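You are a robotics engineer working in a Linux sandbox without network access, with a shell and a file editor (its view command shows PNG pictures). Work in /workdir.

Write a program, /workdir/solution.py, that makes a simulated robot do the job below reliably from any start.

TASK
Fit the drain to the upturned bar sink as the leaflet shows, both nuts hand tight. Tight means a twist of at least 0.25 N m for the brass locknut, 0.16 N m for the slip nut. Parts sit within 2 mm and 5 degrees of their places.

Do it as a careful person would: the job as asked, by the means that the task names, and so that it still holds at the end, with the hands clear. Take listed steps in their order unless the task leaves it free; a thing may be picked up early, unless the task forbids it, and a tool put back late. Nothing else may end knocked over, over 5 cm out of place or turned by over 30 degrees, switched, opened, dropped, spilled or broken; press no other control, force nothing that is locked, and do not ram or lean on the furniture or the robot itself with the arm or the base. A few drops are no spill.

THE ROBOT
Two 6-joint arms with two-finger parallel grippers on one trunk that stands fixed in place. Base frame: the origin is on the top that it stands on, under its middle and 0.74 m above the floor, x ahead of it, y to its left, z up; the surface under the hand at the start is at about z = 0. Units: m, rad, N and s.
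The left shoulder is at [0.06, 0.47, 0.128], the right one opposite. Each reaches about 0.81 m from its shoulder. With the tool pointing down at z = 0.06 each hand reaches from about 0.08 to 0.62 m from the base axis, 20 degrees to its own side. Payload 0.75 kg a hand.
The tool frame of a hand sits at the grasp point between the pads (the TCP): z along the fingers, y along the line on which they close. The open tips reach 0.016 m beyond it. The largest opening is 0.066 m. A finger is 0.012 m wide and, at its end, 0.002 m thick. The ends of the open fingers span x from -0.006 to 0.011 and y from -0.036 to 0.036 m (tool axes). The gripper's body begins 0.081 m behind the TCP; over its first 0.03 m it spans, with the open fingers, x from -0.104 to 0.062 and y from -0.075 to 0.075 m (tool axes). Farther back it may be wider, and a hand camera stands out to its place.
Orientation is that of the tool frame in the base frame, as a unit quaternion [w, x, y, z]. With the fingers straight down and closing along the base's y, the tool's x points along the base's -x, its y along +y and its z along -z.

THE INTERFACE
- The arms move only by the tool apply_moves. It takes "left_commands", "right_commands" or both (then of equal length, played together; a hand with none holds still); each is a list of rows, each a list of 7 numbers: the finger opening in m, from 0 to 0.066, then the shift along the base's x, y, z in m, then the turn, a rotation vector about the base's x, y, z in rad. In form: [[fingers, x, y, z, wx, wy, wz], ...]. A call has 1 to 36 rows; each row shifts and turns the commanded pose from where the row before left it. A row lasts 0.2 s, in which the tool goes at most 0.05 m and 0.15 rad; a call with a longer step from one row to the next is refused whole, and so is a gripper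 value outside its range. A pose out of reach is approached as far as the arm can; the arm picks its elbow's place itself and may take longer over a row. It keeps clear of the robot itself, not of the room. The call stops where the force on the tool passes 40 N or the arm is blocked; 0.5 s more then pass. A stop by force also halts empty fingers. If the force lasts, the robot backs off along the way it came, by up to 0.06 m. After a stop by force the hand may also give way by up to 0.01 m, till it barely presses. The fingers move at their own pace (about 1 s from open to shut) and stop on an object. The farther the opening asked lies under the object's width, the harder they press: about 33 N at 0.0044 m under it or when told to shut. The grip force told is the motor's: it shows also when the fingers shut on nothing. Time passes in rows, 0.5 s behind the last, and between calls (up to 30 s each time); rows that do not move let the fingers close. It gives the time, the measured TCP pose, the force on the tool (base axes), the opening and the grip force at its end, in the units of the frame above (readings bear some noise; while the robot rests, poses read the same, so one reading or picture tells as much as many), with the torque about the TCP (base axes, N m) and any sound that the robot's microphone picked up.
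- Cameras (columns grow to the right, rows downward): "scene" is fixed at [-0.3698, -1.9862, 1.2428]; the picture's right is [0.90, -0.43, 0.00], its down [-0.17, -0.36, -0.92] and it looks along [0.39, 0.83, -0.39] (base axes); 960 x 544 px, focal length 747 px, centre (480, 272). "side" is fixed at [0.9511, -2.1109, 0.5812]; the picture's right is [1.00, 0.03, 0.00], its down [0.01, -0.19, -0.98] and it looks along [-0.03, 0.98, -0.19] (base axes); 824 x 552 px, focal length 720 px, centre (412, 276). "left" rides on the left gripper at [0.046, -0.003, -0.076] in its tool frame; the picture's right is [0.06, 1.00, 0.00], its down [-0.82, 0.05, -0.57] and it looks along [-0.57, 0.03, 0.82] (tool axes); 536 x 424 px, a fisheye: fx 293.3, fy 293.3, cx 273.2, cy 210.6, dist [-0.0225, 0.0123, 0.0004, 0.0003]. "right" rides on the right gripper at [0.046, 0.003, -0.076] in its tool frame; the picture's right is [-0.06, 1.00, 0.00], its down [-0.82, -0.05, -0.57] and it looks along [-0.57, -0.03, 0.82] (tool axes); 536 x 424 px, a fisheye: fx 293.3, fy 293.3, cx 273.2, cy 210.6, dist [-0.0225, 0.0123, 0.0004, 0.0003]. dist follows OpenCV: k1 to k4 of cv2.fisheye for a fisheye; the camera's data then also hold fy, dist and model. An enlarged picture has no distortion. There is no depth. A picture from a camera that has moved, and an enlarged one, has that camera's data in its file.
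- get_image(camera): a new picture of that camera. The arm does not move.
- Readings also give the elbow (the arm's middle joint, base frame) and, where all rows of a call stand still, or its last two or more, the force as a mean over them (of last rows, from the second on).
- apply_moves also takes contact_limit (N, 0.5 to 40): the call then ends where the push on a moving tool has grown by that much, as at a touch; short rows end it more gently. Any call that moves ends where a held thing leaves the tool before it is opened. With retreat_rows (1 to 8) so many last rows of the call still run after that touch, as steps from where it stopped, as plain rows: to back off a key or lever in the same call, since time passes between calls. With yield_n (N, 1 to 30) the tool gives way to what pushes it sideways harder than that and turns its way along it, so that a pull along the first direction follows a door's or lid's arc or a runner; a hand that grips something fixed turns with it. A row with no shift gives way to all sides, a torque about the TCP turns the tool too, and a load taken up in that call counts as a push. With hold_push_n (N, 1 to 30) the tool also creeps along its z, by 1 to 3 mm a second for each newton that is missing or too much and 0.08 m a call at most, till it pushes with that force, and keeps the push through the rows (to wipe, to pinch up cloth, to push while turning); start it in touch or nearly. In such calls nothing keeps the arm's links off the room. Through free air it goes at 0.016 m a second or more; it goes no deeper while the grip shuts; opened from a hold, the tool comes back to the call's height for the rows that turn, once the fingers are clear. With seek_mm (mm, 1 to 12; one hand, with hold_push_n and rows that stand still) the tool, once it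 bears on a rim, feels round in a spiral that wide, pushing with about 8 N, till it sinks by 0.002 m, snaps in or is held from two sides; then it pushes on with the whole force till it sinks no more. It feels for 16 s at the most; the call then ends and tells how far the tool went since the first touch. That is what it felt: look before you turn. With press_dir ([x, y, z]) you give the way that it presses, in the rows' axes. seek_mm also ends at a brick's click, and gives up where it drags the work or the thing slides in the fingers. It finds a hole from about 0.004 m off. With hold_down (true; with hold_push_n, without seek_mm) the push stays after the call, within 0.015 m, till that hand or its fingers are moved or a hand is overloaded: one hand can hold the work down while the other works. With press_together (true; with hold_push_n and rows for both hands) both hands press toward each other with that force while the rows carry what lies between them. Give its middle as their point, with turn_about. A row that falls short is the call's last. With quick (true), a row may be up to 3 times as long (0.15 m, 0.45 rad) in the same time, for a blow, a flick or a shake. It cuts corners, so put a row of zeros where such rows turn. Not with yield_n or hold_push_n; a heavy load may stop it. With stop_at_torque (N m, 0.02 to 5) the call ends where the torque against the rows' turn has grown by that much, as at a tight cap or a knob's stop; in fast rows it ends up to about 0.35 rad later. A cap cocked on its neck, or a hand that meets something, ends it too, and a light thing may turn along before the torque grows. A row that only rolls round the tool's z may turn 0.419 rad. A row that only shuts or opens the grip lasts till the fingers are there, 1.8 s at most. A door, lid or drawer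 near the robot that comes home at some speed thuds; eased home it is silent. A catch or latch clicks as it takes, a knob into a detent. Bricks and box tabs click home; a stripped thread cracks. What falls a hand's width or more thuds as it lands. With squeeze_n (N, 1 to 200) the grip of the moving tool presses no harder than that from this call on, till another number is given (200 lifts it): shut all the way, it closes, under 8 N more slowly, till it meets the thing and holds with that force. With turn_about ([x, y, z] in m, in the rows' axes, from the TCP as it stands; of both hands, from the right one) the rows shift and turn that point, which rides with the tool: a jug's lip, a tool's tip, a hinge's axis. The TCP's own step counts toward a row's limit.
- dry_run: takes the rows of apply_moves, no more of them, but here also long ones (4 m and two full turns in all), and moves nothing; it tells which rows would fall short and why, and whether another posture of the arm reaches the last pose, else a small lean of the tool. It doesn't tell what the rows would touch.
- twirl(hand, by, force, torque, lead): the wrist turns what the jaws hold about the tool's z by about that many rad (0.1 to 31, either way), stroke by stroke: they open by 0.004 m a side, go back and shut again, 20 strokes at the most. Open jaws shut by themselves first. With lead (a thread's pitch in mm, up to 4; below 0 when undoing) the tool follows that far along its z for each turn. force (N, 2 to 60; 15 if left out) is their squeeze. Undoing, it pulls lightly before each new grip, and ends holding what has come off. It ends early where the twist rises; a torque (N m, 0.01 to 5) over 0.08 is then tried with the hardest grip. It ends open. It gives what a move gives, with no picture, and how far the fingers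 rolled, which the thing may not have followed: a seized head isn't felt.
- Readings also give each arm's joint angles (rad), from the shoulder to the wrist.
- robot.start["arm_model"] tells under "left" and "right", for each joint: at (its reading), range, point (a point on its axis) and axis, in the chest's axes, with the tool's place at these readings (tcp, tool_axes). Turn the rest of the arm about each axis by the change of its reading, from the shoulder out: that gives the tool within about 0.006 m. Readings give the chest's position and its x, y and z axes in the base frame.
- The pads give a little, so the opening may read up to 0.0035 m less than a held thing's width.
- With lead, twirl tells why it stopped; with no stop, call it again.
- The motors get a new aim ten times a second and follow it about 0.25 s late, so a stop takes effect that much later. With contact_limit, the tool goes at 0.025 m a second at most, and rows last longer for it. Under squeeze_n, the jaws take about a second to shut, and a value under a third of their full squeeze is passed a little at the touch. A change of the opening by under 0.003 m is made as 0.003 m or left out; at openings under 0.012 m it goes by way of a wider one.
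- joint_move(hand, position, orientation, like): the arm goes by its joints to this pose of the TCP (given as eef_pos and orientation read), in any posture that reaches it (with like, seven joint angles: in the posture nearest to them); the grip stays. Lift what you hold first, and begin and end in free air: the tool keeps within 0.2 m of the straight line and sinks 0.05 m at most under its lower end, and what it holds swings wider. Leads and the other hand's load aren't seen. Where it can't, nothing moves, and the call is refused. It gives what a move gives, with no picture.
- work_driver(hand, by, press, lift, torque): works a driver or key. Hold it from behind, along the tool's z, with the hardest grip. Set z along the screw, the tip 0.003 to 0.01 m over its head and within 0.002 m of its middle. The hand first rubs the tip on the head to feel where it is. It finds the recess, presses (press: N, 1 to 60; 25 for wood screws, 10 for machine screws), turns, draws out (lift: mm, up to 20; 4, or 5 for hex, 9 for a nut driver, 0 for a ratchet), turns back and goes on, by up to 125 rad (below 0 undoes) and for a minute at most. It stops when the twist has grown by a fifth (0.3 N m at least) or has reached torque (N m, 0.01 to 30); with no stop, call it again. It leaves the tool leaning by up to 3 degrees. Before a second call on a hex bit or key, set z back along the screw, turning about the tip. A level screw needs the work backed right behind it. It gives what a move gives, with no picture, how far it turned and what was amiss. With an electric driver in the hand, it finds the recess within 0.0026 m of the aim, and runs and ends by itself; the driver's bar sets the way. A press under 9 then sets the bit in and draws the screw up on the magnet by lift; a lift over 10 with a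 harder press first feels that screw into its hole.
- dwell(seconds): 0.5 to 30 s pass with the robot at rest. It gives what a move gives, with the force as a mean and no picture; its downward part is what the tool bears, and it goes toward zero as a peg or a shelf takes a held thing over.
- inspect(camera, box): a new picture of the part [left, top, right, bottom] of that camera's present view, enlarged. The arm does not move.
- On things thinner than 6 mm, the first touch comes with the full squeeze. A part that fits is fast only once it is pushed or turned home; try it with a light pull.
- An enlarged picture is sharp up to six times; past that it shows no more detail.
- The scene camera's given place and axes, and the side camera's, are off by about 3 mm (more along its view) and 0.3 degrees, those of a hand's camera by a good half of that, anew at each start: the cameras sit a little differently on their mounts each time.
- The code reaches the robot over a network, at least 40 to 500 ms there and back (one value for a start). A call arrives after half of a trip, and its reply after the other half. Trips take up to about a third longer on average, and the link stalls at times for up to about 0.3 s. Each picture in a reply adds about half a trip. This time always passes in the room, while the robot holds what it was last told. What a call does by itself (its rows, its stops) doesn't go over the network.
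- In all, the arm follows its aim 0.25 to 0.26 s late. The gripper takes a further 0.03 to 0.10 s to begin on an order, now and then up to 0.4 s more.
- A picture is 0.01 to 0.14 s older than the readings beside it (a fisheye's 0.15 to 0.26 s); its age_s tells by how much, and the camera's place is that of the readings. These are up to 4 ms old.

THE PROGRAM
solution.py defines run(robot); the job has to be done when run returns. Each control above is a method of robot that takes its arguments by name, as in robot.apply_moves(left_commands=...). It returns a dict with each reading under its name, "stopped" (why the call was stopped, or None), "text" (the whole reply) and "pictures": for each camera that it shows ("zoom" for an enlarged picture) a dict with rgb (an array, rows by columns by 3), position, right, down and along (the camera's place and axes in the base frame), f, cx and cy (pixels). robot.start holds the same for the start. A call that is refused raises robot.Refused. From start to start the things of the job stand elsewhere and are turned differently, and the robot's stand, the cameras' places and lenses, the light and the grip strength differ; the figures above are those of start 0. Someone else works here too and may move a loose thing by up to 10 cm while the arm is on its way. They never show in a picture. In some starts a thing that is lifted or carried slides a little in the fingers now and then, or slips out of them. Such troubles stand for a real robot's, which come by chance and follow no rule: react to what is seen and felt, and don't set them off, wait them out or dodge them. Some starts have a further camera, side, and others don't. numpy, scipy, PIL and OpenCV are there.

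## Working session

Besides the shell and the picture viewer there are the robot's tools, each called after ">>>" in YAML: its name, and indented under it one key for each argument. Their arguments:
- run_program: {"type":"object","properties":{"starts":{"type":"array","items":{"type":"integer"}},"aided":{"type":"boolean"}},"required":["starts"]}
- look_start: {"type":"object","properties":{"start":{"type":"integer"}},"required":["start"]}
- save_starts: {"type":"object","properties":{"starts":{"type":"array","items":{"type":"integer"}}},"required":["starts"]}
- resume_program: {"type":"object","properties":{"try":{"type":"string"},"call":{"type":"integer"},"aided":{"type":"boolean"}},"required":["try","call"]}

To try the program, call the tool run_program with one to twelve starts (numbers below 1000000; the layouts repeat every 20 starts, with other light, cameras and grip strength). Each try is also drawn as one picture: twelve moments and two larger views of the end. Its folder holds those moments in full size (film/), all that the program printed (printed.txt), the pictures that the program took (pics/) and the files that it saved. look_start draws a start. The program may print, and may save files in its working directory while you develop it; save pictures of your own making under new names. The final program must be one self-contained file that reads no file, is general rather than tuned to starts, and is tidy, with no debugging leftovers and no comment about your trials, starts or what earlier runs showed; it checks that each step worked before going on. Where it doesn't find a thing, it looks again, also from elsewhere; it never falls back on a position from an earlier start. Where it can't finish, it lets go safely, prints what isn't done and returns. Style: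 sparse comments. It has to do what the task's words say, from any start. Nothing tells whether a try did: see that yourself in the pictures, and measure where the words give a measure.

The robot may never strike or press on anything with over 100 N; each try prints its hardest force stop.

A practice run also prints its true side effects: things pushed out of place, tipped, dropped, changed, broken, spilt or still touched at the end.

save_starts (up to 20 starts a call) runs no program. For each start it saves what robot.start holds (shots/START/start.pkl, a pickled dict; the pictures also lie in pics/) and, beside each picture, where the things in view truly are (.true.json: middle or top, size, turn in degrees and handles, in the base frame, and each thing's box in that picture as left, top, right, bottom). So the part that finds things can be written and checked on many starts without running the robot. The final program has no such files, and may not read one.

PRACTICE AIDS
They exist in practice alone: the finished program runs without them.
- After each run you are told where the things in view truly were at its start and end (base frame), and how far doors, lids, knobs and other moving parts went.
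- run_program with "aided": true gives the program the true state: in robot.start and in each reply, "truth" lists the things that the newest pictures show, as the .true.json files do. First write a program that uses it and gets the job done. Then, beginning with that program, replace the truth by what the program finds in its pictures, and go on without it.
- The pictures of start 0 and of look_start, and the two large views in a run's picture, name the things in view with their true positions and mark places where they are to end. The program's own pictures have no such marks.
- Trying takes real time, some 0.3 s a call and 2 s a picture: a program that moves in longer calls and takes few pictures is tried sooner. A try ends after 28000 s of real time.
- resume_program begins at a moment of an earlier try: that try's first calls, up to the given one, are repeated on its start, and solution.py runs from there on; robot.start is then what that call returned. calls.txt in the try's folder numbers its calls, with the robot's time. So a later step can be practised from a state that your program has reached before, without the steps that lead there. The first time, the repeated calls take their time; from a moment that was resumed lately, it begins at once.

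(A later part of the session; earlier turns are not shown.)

>>> run_program:
  starts: [1,3,5,9,10,12]
  aided: true

```text
start 1: the program ran to its end; ended at 197 s after 114 calls; force stops 0; side effects: none; picture: runs/073_start1/film.png
truly, at the start (base frame, m): drain gasket middle [0.107, -0.115, 0.023], turned -91.0 degrees; friction washer middle [0.105, -0.211, 0.022], turned -91.0 degrees; flanged tailpiece middle [0.279, -0.166, 0.058], turned -91.0 degrees; brass locknut middle [0.289, -0.098, 0.019], turned 178.0 degrees; slip nut middle [0.181, -0.236, 0.022], turned -80.0 degrees; sink drain leaflet middle [0.469, -0.214, 0.133], turned -91.0 degrees; screen panel middle [0.71, 0.32, 0.149], turned -90.0 degrees; rough butcher block middle [0.77, -0.41, 0.155], turned -90.0 degrees
truly, at the end (base frame, m): drain gasket middle [0.107, -0.115, 0.023], turned -91.0 degrees; friction washer middle [0.105, -0.211, 0.022], turned -91.0 degrees; flanged tailpiece middle [0.191, -0.108, 0.066], turned -76.0 degrees; brass locknut middle [0.289, -0.098, 0.019], turned 178.0 degrees; slip nut middle [0.181, -0.236, 0.022], turned -80.0 degrees; drain parts board middle [0.189, -0.164, 0.01], turned -91.0 degrees; upturned bar sink middle [0.202, 0.09, 0.076], turned -90.0 degrees; sink drain leaflet middle [0.469, -0.214, 0.133], turned -91.0 degrees
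real 162 cpu 23 pictures 55

start 3: the program ran to its end; ended at 239 s after 136 calls; force stops 0; side effects: none; picture: runs/073_start3/film.png
truly, at the start (base frame, m): drain gasket middle [0.194, -0.105, 0.023], turned -78.0 degrees; friction washer middle [0.213, -0.199, 0.022], turned -78.0 degrees; flanged tailpiece middle [0.373, -0.116, 0.058], turned -78.0 degrees; brass locknut middle [0.372, -0.044, 0.019], turned 84.0 degrees; slip nut middle [0.314, -0.216, 0.022], turned 168.0 degrees; upturned bar sink middle [0.302, 0.14, 0.076], turned -90.0 degrees; sink drain leaflet middle [0.546, -0.107, 0.133], turned -91.0 degrees; drain parts board middle [0.285, -0.135, 0.01], turned -78.0 degrees
truly, at the end (base frame, m): drain gasket middle [0.194, -0.105, 0.023], turned -78.0 degrees; friction washer middle [0.213, -0.199, 0.022], turned -78.0 degrees; flanged tailpiece middle [0.368, -0.143, 0.066], turned 91.0 degrees; brass locknut middle [0.372, -0.044, 0.019], turned 84.0 degrees; slip nut middle [0.315, -0.237, 0.018], turned 166.0 degrees; drain parts board middle [0.285, -0.135, 0.01], turned -78.0 degrees; sink drain leaflet middle [0.546, -0.107, 0.133], turned -91.0 degrees; upturned bar sink middle [0.302, 0.14, 0.076], turned -90.0 degrees
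real 209 cpu 34 pictures 58

start 5: the program ran to its end; ended at 388 s after 197 calls; force stops 0; side effects: none; picture: runs/073_start5/film.png
truly, at the start (base frame, m): drain gasket middle [0.126, -0.092, 0.023], turned -85.0 degrees; friction washer middle [0.135, -0.187, 0.022], turned -85.0 degrees; flanged tailpiece middle [0.303, -0.123, 0.058], turned -85.0 degrees; brass locknut middle [0.201, -0.069, 0.019], turned -4.0 degrees; slip nut middle [0.319, -0.229, 0.018], turned 13.0 degrees; sink drain leaflet middle [0.47, -0.151, 0.133], turned -89.0 degrees; screen panel middle [0.71, 0.37, 0.149], turned -90.0 degrees; drain parts board middle [0.213, -0.132, 0.01], turned -85.0 degrees; rough butcher block middle [0.77, -0.36, 0.155], turned -90.0 degrees; upturned bar sink middle [0.202, 0.14, 0.076], turned -90.0 degrees
truly, at the end (base frame, m): drain gasket middle [0.126, -0.093, 0.023], turned -85.0 degrees; friction washer middle [0.134, -0.188, 0.022], turned -85.0 degrees; flanged tailpiece middle [0.18, -0.016, 0.017], turned -92.0 degrees; brass locknut middle [0.223, -0.14, 0.019], turned -152.0 degrees; slip nut middle [0.326, -0.25, 0.01], turned 15.0 degrees; drain parts board middle [0.213, -0.133, 0.01], turned -85.0 degrees; sink drain leaflet middle [0.47, -0.151, 0.133], turned -89.0 degrees; upturned bar sink middle [0.202, 0.14, 0.076], turned -90.0 degrees; screen panel middle [0.71, 0.37, 0.149], turned -90.0 degrees
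real 361 cpu 91 pictures 81

start 9: the program ran to its end; ended at 449 s after 278 calls; force stops 0; side effects: none; picture: runs/073_start9/film.png
truly, at the start (base frame, m): drain gasket middle [0.183, -0.079, 0.023], turned -88.0 degrees; friction washer middle [0.185, -0.175, 0.022], turned -88.0 degrees; flanged tailpiece middle [0.357, -0.122, 0.058], turned -88.0 degrees; brass locknut middle [0.271, -0.05, 0.019], turned 171.0 degrees; slip nut middle [0.288, -0.196, 0.022], turned -174.0 degrees; drain parts board middle [0.267, -0.125, 0.01], turned -88.0 degrees; sink drain leaflet middle [0.531, -0.111, 0.133], turned -90.0 degrees; screen panel middle [0.76, 0.37, 0.149], turned -90.0 degrees; upturned bar sink middle [0.252, 0.14, 0.076], turned -90.0 degrees
truly, at the end (base frame, m): drain gasket middle [0.183, -0.079, 0.023], turned -88.0 degrees; friction washer middle [0.185, -0.175, 0.022], turned -88.0 degrees; flanged tailpiece middle [0.328, -0.139, 0.066], turned -28.0 degrees; brass locknut middle [0.27, -0.05, 0.019], turned 171.0 degrees; slip nut middle [0.285, -0.256, 0.01], turned -180.0 degrees; drain parts board middle [0.267, -0.124, 0.01], turned -88.0 degrees; sink drain leaflet middle [0.531, -0.111, 0.133], turned -90.0 degrees; upturned bar sink middle [0.252, 0.14, 0.076], turned -90.0 degrees
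real 426 cpu 94 pictures 137

start 10: the program ran to its end; ended at 279 s after 181 calls; force stops 0; side effects: none; picture: runs/073_start10/film.png
truly, at the start (base frame, m): drain gasket middle [0.269, -0.122, 0.023], turned -90.0 degrees; friction washer middle [0.269, -0.218, 0.022], turned -90.0 degrees; flanged tailpiece middle [0.442, -0.17, 0.058], turned -90.0 degrees; brass locknut middle [0.367, -0.122, 0.019], turned -90.0 degrees; slip nut middle [0.451, -0.244, 0.022], turned 120.0 degrees; upturned bar sink middle [0.352, 0.09, 0.076], turned -90.0 degrees; drain parts board middle [0.352, -0.17, 0.01], turned -90.0 degrees; sink drain leaflet middle [0.622, -0.17, 0.133], turned -87.0 degrees
truly, at the end (base frame, m): drain gasket middle [0.269, -0.122, 0.023], turned -90.0 degrees; friction washer middle [0.269, -0.218, 0.022], turned -90.0 degrees; flanged tailpiece middle [0.351, -0.188, 0.066], turned 145.0 degrees; brass locknut middle [0.366, -0.123, 0.019], turned -90.0 degrees; slip nut middle [0.451, -0.244, 0.022], turned 120.0 degrees; drain parts board middle [0.352, -0.17, 0.01], turned -90.0 degrees; sink drain leaflet middle [0.622, -0.17, 0.133], turned -87.0 degrees; upturned bar sink middle [0.352, 0.09, 0.076], turned -90.0 degrees
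real 248 cpu 37 pictures 70

start 12: the program ran to its end; ended at 478 s after 396 calls; force stops 0; side effects: none; picture: runs/073_start12/film.png
truly, at the start (base frame, m): drain gasket middle [0.211, -0.058, 0.023], turned -96.0 degrees; friction washer middle [0.201, -0.153, 0.022], turned -96.0 degrees; flanged tailpiece middle [0.378, -0.123, 0.058], turned -96.0 degrees; brass locknut middle [0.308, -0.068, 0.019], turned -96.0 degrees; slip nut middle [0.28, -0.216, 0.019], turned -131.0 degrees; upturned bar sink middle [0.302, 0.14, 0.076], turned -90.0 degrees; drain parts board middle [0.288, -0.114, 0.01], turned -96.0 degrees; sink drain leaflet middle [0.576, -0.133, 0.133], turned -92.0 degrees
truly, at the end (base frame, m): drain gasket middle [0.211, -0.058, 0.023], turned -96.0 degrees; friction washer middle [0.201, -0.153, 0.022], turned -96.0 degrees; flanged tailpiece middle [0.358, 0.009, 0.055], turned -99.0 degrees; brass locknut middle [0.308, -0.068, 0.019], turned -96.0 degrees; slip nut middle [0.28, -0.216, 0.019], turned -131.0 degrees; upturned bar sink middle [0.302, 0.14, 0.076], turned -90.0 degrees; drain parts board middle [0.288, -0.114, 0.01], turned -96.0 degrees
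real 550 cpu 165 pictures 293
```

```bash
cd /workdir/dev; for s in 1 3 5 9 10 12; do echo == $s; sed -n '/DROPPED/,$p' ../runs/073_start$s/trace.txt | grep -E "DROPPED|RESULT|FAILED|STOP|stand up|fallen|width" | sed 's/array//; s/  */ /g; s/\[[0-9]* \(L[0-9]*\) [0-9]*s\]/\1/' | cut -c1-125 | head -12; done
```

```text
== 1
L145 DROPPED at [207.6 -92. 200. ]
L167 RESULT True ([0.215, -0.083, 0.066], [0.012, 0.12], 0)
L206 DROPPED at [201.8 -99.8 161. ]
L229 RESULT True ([0.191, -0.108, 0.066], [0.012, 0.12], 0)
== 3
L137 DROPPED at [ 285.5 -153.4 208.6]
L163 fallen 0.57 0.31 [ 403.1 -227.1 25.6] [ 8.6 -5. -0.1] err (([ 2.4, 4. , -2.6]), 93)
L163 stand up 0.90 right -74.48 [27.1 0. 0.3] False [ 290.4 -152.1 120. ]
L209 RESULT True ([0.289, -0.153, 0.066], [0.012, 0.12], 0)
L247 DROPPED at [ 368.5 -137.7 165. ]
L270 RESULT True ([0.368, -0.143, 0.066], [0.012, 0.12], 0)
== 5
L140 DROPPED at [304.6 -32.6 251. ]
L206 fallen 0.70 0.42 [ 289.9 -231.3 24.2] [-8.4 -5.4 -0.2] err (([ 5.3, 5.9, -1.8]), 90)
L206 stand up 3.20 right -74.48 [27.1 0. 0.3] False [ 224.1 -187.5 120. ]
L236 width 36.00
L237 FAILED the fingers missed the tailpiece
L263 fallen 0.58 0.43 [ 288.3 -227.4 24.2] [-8.7 -5. -0.2] err (([ 6. , 4.6, -1.7]), 90)
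L263 stand up 3.36 right -74.48 [ 75.3 0. -13.1] True [ 246.2 -109.8 30. ]
L306 stand up 1.48 right -74.48 [27.1 0. 0.3] False [ 224.1 -187.5 120. ]
L352 RESULT True ([0.22, -0.189, 0.066], [0.012, 0.12], 0)
L392 DROPPED at [255.9 -72.4 199.6]
L418 fallen 0.54 0.27 [130.2 -12. 15.3] [-10. 0.2 -0.7] err (([4. , 2.7, 2.2]), 92)
L418 FAILED there is no room to take the tailpiece where it lies
== 9
L143 DROPPED at [345.6 -55.4 180.6]
L355 fallen 0.56 0.16 [262.7 2.8 32.5] [ 9.8 -0.8 -1.7] err (([-80.4, 204.1, 11.5]), 92)
L389 RESULT True ([0.29, -0.197, 0.03], [0.002, 0.057], 92)
L397 FAILED the tailpiece is not where it was
L423 fallen 0.59 0.41 [ 241.6 -202.6 31. ] [-10. -0.7 -0.4] err (([ 5.4, -1.6, 3.1]), 92)
L423 stand up 0.47 right 60.16 [-62.1 0. -30.3] False [ 330.9 -144.1 120. ]
L535 DROPPED at [ 281.2 -147.3 201.4]
L561 fallen 0.62 0.33 [ 408.1 -199.7 27.4] [ 9.1 -4.1 -0.3] err (([ 2.9, -1.4, 0.1]), 92)
L561 stand up 1.86 right -89.95 [53. 0. 7.] True [ 317.2 -107.6 30. ]
L607 stand up 0.84 right -74.48 [27.1 0. 0.3] False [ 330.9 -144.1 120. ]
L653 RESULT True ([0.328, -0.139, 0.066], [0.012, 0.12], 0)
== 10
L136 DROPPED at [ 368.4 -114.9 216.4]
L161 fallen 0.63 0.37 [ 426.9 -219.8 29.2] [ 4. -9. -1.5] err (([5. , 4. , 1.2]), 98)
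L161 stand up 0.16 right 60.16 [-40.4 0. -17.9] False [ 436.2 -106.3 120. ]
L206 RESULT True ([0.431, -0.108, 0.066], [0.012, 0.12], 0)
L243 DROPPED at [387.1 -75. 182.7]
L268 fallen 0.67 0.31 [ 510.8 -119.7 20.1] [ 9.5 -3.2 -0.6] err (([ 6.7, 5.5, -5.7]), 93)
L268 stand up 2.24 right -89.95 [53. 0. 7.] True [ 336.7 -222.9 30. ]
L311 stand up 0.82 right -74.48 [27.1 0. 0.3] False [ 357. -187.1 120. ]
L356 RESULT True ([0.351, -0.188, 0.066], [0.012, 0.12], 0)
== 12
L144 DROPPED at [383.9 -17.1 203.6]
L400 RESULT True ([0.358, 0.009, 0.055], [-0.005, 0.115], 24)
L408 FAILED the tailpiece is not where it was
L630 fallen 0.28 0.15 [ 414. -553.8 39.9] [-6.6 7.3 -1.9] err (([ 91.7, -602. , -5. ]), 24)
L746 fallen 0.27 0.18 [331.8 246.9 42.6] [10. -0. 0.7] err (([-80.1, 238.1, -15.9]), 24)
L837 FAILED the tailpiece is not where it was
```

```bash
cd /workdir/dev; sed -n '/plan slip nut/,/SNAP slip_on/p' ../runs/070_start107/trace.txt | grep -vE "sight|  down|  off" | sed 's/  */ /g; s/\[\([0-9]*\) L[0-9]* [0-9]*s\]/\1/' | cut -c1-140 | head -64
```

```text
369 plan slip nut 2.15 right 51.57 -52.41
369 relay 0.13 0.18 [295.8 -52.9 30.3]
386 held 0.75 [ 3.2 -0.1 0.4] [-5.4 0.4] 50.20
411 held 0.68 [ 1.2 0.4 -0.6] [-5. -0.] 49.90
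413 held 0.64 [ 1.1 0.3 -0.7] [-5.5 -0.1] 49.90
415 rel [ 0.3 -1.4 39.3] [2.9 7.2] 0.64 0.47 H [1.3 0.4 2.1] S [303.1 139.6 254.2] [3.1 2.3] F [ 5.1 -7.5 4.6]
416 SNAP slip_over 416
417 rel [-1.7 1.9 30.1] [5.1 4.2] 0.67 0.53 H [1.4 0.4 2.1] S [303.5 140.1 254.4] [2.8 2.6] F [-2.9 4.1 -3.2]
419 rel [ 3.2 0.9 30.3] [4.8 4.8] 0.67 0.50 H [1.3 0.4 2.2] S [302.8 139.8 254.3] [3. 1.8] F [ 1.7 -0.2 1.2]
421 rel [ 2.4 1.2 23.6] [6. 4.2] 0.68 0.61 H [1.4 0.4 2.1] S [301.7 140. 255.6] [3. 1.5] F [ 0.9 -1.4 4.6]
423 rel [ 1.7 0.6 15.6] [6.8 3.8] 0.67 0.63 H [1.4 0.4 2.1] S [301.6 140.2 256.1] [2.9 1.4] F [ 1.8 -3.9 2.6]
425 rel [3.1 2.2 8.1] [7.7 3.4] 0.72 0.56 H [1.4 0.5 2.2] S [300.7 140.2 257. ] [3. 0.9] F [ 0.8 -2. 4.3]
427 rel [1.8 0.9 3.8] [7.9 3.3] 0.72 0.60 H [1.4 0.5 2.2] S [300.8 140.2 257.4] [2.8 1.2] F [ 2.5 -2.1 4.5]
429 rel [-2.6 -0.2 -0.2] [7.1 3.5] 0.62 0.66 H [1.6 0.5 2.1] S [303.1 140.5 254.9] [2.4 2.6] F [ 5.2 -5.5 7.8]
431 rel [-2.7 -0.3 -0.4] [6.2 3.5] 0.71 0.67 H [1.6 0.4 2.1] S [303.4 140.3 254.9] [2.5 2.8] F [ 3.6 -5.1 8.4]
431 IN? 0.12 [-2.7 -0.3 -0.4]
433 rel [3.9 2.7 3.8] [6.2 4.3] 0.72 0.62 H [1.5 0.5 2.1] S [301.9 139.8 256. ] [3.2 1.4] F [-4.5 6.4 -4.8]
434 rel [4.3 2.3 3. ] [6.5 4.3] 0.71 0.64 H [1.6 0.5 2.1] S [301.4 140.2 256.9] [3.1 1.1] F [-4.5 6.4 -4.8]
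436 rel [1.8 0.6 3.2] [6.9 4. ] 0.70 0.60 H [1.6 0.5 2.1] S [301.1 140.1 257.6] [2.8 1.3] F [-3.3 4. -4.2]
438 rel [-3. -0.9 -0.6] [5.8 4.2] 0.60 0.71 H [1.7 0.5 2. ] S [303.4 140.6 255.2] [2.5 2.9] F [ 2. -3.2 3.9]
440 rel [-3.1 -0.7 -1. ] [3.4 5.4] 0.68 0.68 H [2.1 0.4 1.9] S [304.7 140.8 254.9] [2.2 3.5] F [ 2.8 -5.6 10.5]
440 IN? 0.11 [-3.1 -0.7 -1. ]
442 rel [4.4 4.5 5.2] [3.6 6. ] 0.70 0.57 H [2. 0.4 2. ] S [302.6 139.5 254.6] [3.3 1.7] F [-4.9 5. -4.1]
443 rel [4.9 4.1 4.7] [4. 6.1] 0.70 0.58 H [2. 0.4 2. ] S [302.3 139.8 255.1] [3.4 1.4] F [-4.9 5. -4.1]
445 rel [2.7 0.6 3.2] [4.8 6.5] 0.71 0.63 H [2. 0.4 2. ] S [301.8 139.8 256. ] [3.2 1.3] F [ 1.3 -2.3 1.4]
447 rel [2.1 0.9 1.8] [5.2 6. ] 0.70 0.61 H [2. 0.4 2. ] S [301.1 140.2 257.4] [2.9 1.2] F [-2.1 2.8 -3. ]
449 rel [-3.3 -1.1 2.3] [4. 5.4] 0.68 0.63 H [2. 0.3 2. ] S [303.4 140.6 255.3] [2.3 2.9] F [ 1.4 -3.1 3.6]
451 rel [-2.3 0.7 -0.6] [3.4 6. ] 0.68 0.62 H [2.1 0.4 1.9] S [304.1 139.7 254.1] [2.9 3.1] F [ 3.9 -3.8 7.9]
453 rel [-2.3 0.4 -1.3] [1. 8.2] 0.71 0.65 H [2.7 0.2 1.8] S [304.3 139.9 254.3] [2.8 3.1] F [ 1.3 -2.2 5.7]
455 rel [-2. 4. 0.2] [-6.5 16.1] 0.74 0.64 H [ 4.7 -0. 1.6] S [304.4 138. 249.2] [3.9 2.7] F [ 4.7 -5.7 9.8]
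455 IN? 0.31 [-2. 4. 0.2]
457 rel [2.5 1.1 3.3] [-6.6 17.8] 0.68 0.57 H [4.9 0. 1.5] S [302.8 138.8 253.3] [3.7 1.7] F [-5.7 6. -3.7]
457 FAILED the slip nut does not go in
460 held 0.66 [ 5.5 -0.1 -1. ] [13.2 -1.9] 49.90
462 rel [-0.4 0.2 45.7] [7.6 3.9] 0.68 0.49 H [ 4.8 -0. 1.7] S [305. 137.6 246.1] [-2.4 -5.5] F [ 0.2 -1.1 4.4]
463 SNAP slip_over 463
464 rel [ 1. 0.2 20.2] [2.8 5.6] 0.66 0.77 H [ 4.7 -0. 1.8] S [304.5 138.3 249. ] [-2.2 -5.3] F [ 8.4 -8.3 5.5]
466 rel [ 0.6 1. 13.4] [2.6 5.3] 0.66 0.67 H [4.8 0. 1.7] S [304.3 138.5 249.9] [-2.2 -5.3] F [ 7.5 -7.5 4.9]
468 rel [-1. 3.7 9. ] [1.3 6.5] 0.72 0.76 H [4.8 0. 1.7] S [305. 137.9 248.2] [-0.5 -4.2] F [ 7.3 -7.8 4.9]
470 rel [-1.2 3.7 8.9] [0.1 6.9] 0.70 0.77 H [4.8 0. 1.7] S [305. 137.9 248.6] [-0.3 -3.2] F [ 1.6 -1.2 -0.9]
472 rel [1.9 1.7 7.8] [-0.6 7.3] 0.65 0.61 H [4.7 0.1 1.8] S [304.7 137.9 249.2] [-0.5 -2.9] F [ 0.9 -2.1 -0.8]
474 rel [ 1.6 -0.1 5.2] [-0.5 7.4] 0.65 0.65 H [4.7 0. 1.8] S [304.3 138.2 249.8] [-0.4 -2.8] F [ 6. -5.6 3. ]
476 rel [-0.5 3.6 6.4] [-1.2 7. ] 0.70 0.71 H [4.8 0.1 1.8] S [305.2 138.1 248.6] [-0.1 -2.2] F [ 0.2 -1.3 -1.8]
478 rel [0.7 3. 4.2] [-1.1 7.5] 0.72 0.66 H [4.7 0.1 1.8] S [305. 138. 248.4] [-0.1 -2.4] F [ 4.1 -5.5 2.5]
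480 rel [-0.1 1.5 0.7] [-2. 7.8] 0.72 0.70 H [4.8 0. 1.7] S [305.7 138.2 248.8] [-0.1 -1.7] F [ 6.5 -6.4 3.1]
482 rel [-0.2 1.4 0.4] [-2.6 7.3] 0.68 0.69 H [4.8 0. 1.8] S [306.4 139. 249.4] [-0.4 -1.3] F [ 5.8 -6.1 3.3]
484 rel [-0.1 1.4 0.4] [-2.9 7.1] 0.69 0.70 H [4.8 0. 1.7] S [306.4 139.3 249.5] [-0.5 -0.9] F [ 5.6 -6.9 5.1]
486 rel [-0.1 1.4 0.3] [-3.3 6.9] 0.69 0.67 H [4.8 0. 1.7] S [306.6 139.6 249.7] [-0.7 -0.7] F [ 1.3 -3.8 2.3]
488 rel [-0.1 1.3 0.5] [-3.9 6.6] 0.72 0.67 H [4.8 0. 1.7] S [307.9 140.4 249.8] [-0.8 -0.5] F [-1.2 0. -1.3]
490 rel [-0.2 1.3 1. ] [-4.5 5.7] 0.73 0.67 H [4.8 0. 1.7] S [308.9 141.2 249.8] [-1.4 0.1] F [ 1.8 -3.2 1.3]
492 rel [-0.2 1.3 1. ] [-5.3 5.4] 0.73 0.66 H [4.8 0.1 1.7] S [309.5 142. 250. ] [-1.6 0.7] F [-0.6 -0.7 -0.8]
494 rel [0. 0.9 0.8] [-6.4 4.6] 0.71 0.54 H [4.9 0.1 1.6] S [310.2 143.3 250.4] [-1.9 1.1] F [ 0.2 -0.5 1.7]
496 FAILED the tailpiece gives way
513 sink 0.73 [302.6 138.6 151.9] [-0.1 0. -0.7]
514 on drain tailpiece 0.57 0.99 [ 1.8 -2.1 99.2] [ 0.5 -0.8] [56.9] ([0.302, 0.141, 0.197], [0.143, 0.251], 0)
514 SNAP tail_on 514
514 plan slip nut 0.12 left 5.73 -65.75
531 held 0.68 [ 2.3 0.5 -0.4] [-5.6 0.5] 50.20
533 held 0.65 [ 2.3 0.4 -0.2] [-6.3 0.1] 49.30
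535 rel [-6.1 0.7 43. ] [2.5 5.7] 0.65 0.51 H [2.6 0.4 2.6] S [304.5 137.3 249.9] [2. 2.9] F [ 6.7 -8.5 5.1]
536 SNAP slip_over 536
537 rel [ 0.3 2.2 32.2] [5.7 4.9] 0.67 0.57 H [2.6 0.5 2.6] S [304.4 137. 249.9] [2.2 2.7] F [-6.8 5.8 -5.7]
539 rel [ 2.1 2.4 25.7] [5.7 4.7] 0.68 0.58 H [2.7 0.5 2.6] S [304.6 137. 249.9] [2.4 2.7] F [ 1.8 -1.8 3.5]
541 rel [ 2.1 1.8 18.6] [6. 4.9] 0.69 0.60 H [2.6 0.5 2.6] S [304.8 136.5 249.1] [2.5 2.9] F [ 1.5 -1.2 4.6]
```

```bash
cd /workdir/dev; ls; wc -l m_*; cat final.py
```

```text
a1.py
a2.py
a3.py
a4.py
a5.py
a6.py
bak
bak2
bak3
bak4
base0.py
build.sh
c1.py
c2.py
cal.py
cam0.py
d_log.py
data.py
e1.py
e10.py
e11.py
e12.py
e13.py
e14.py
e15.py
e16.py
e17.py
e18.py
e19.py
e2.py
e20.py
e21.py
e22.py
e23.py
e24.py
e25.py
e26.py
e27.py
e28.py
e29.py
e3.py
e30.py
e31.py
e32.py
e33.py
e34.py
e4.py
e5.py
e6.py
e7.py
e8.py
e9.py
ed.py
f1.py
final.py
fp.py
full.py
g1.py
g2.py
g3.py
gh.py
gv.py
h1.py
h2.py
ins.py
jd.py
jt.py
k1.py
k2.py
k3.py
k4.py
k5.py
lay.py
lib.py
m_arm.py
m_find.py
m_fit.py
m_hand.py
m_job.py
m_room.py
m_see.py
m_top.py
mv.py
nh.py
old
plot.py
rt.py
s1.py
s2.py
s3.py
s4.py
sc.py
sf.py
slide.py
sp.py
st.sh
sv.py
t1.py
t2.py
t3.py
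t4.py
t5.py
t6.py
t7.py
t8.py
x_job.py
  305 m_arm.py
   61 m_find.py
  280 m_fit.py
   30 m_hand.py
  328 m_job.py
   85 m_room.py
  256 m_see.py
  273 m_top.py
 1618 total
import re
head='''"""Fits gasket, washer, locknut, tailpiece and slip nut to an upturned bar sink and does both nuts up hand tight.

Everything is measured with the hand cameras: the edges of each known shape are fitted to the picture, and a held
part is guided by where it is seen relative to the drain in the same picture.
"""

'''
src=''.join(open(f'/workdir/dev/{m}.py').read() for m in 'm_arm m_see m_find m_hand m_room m_job m_fit m_top'.split())
out=[l for l in src.split('\n') if not re.match(r'\s*(note\(|snapshot\(|if not close: note\(|self\.part_support|self\.last_misfit|close = view is not None)',l)]
tail='''

def run(robot):
    job = Job(robot)
    job.work()
    job.finish()
'''
open('/workdir/solution.py','w').write(head+'\n'.join(out)+tail)
```

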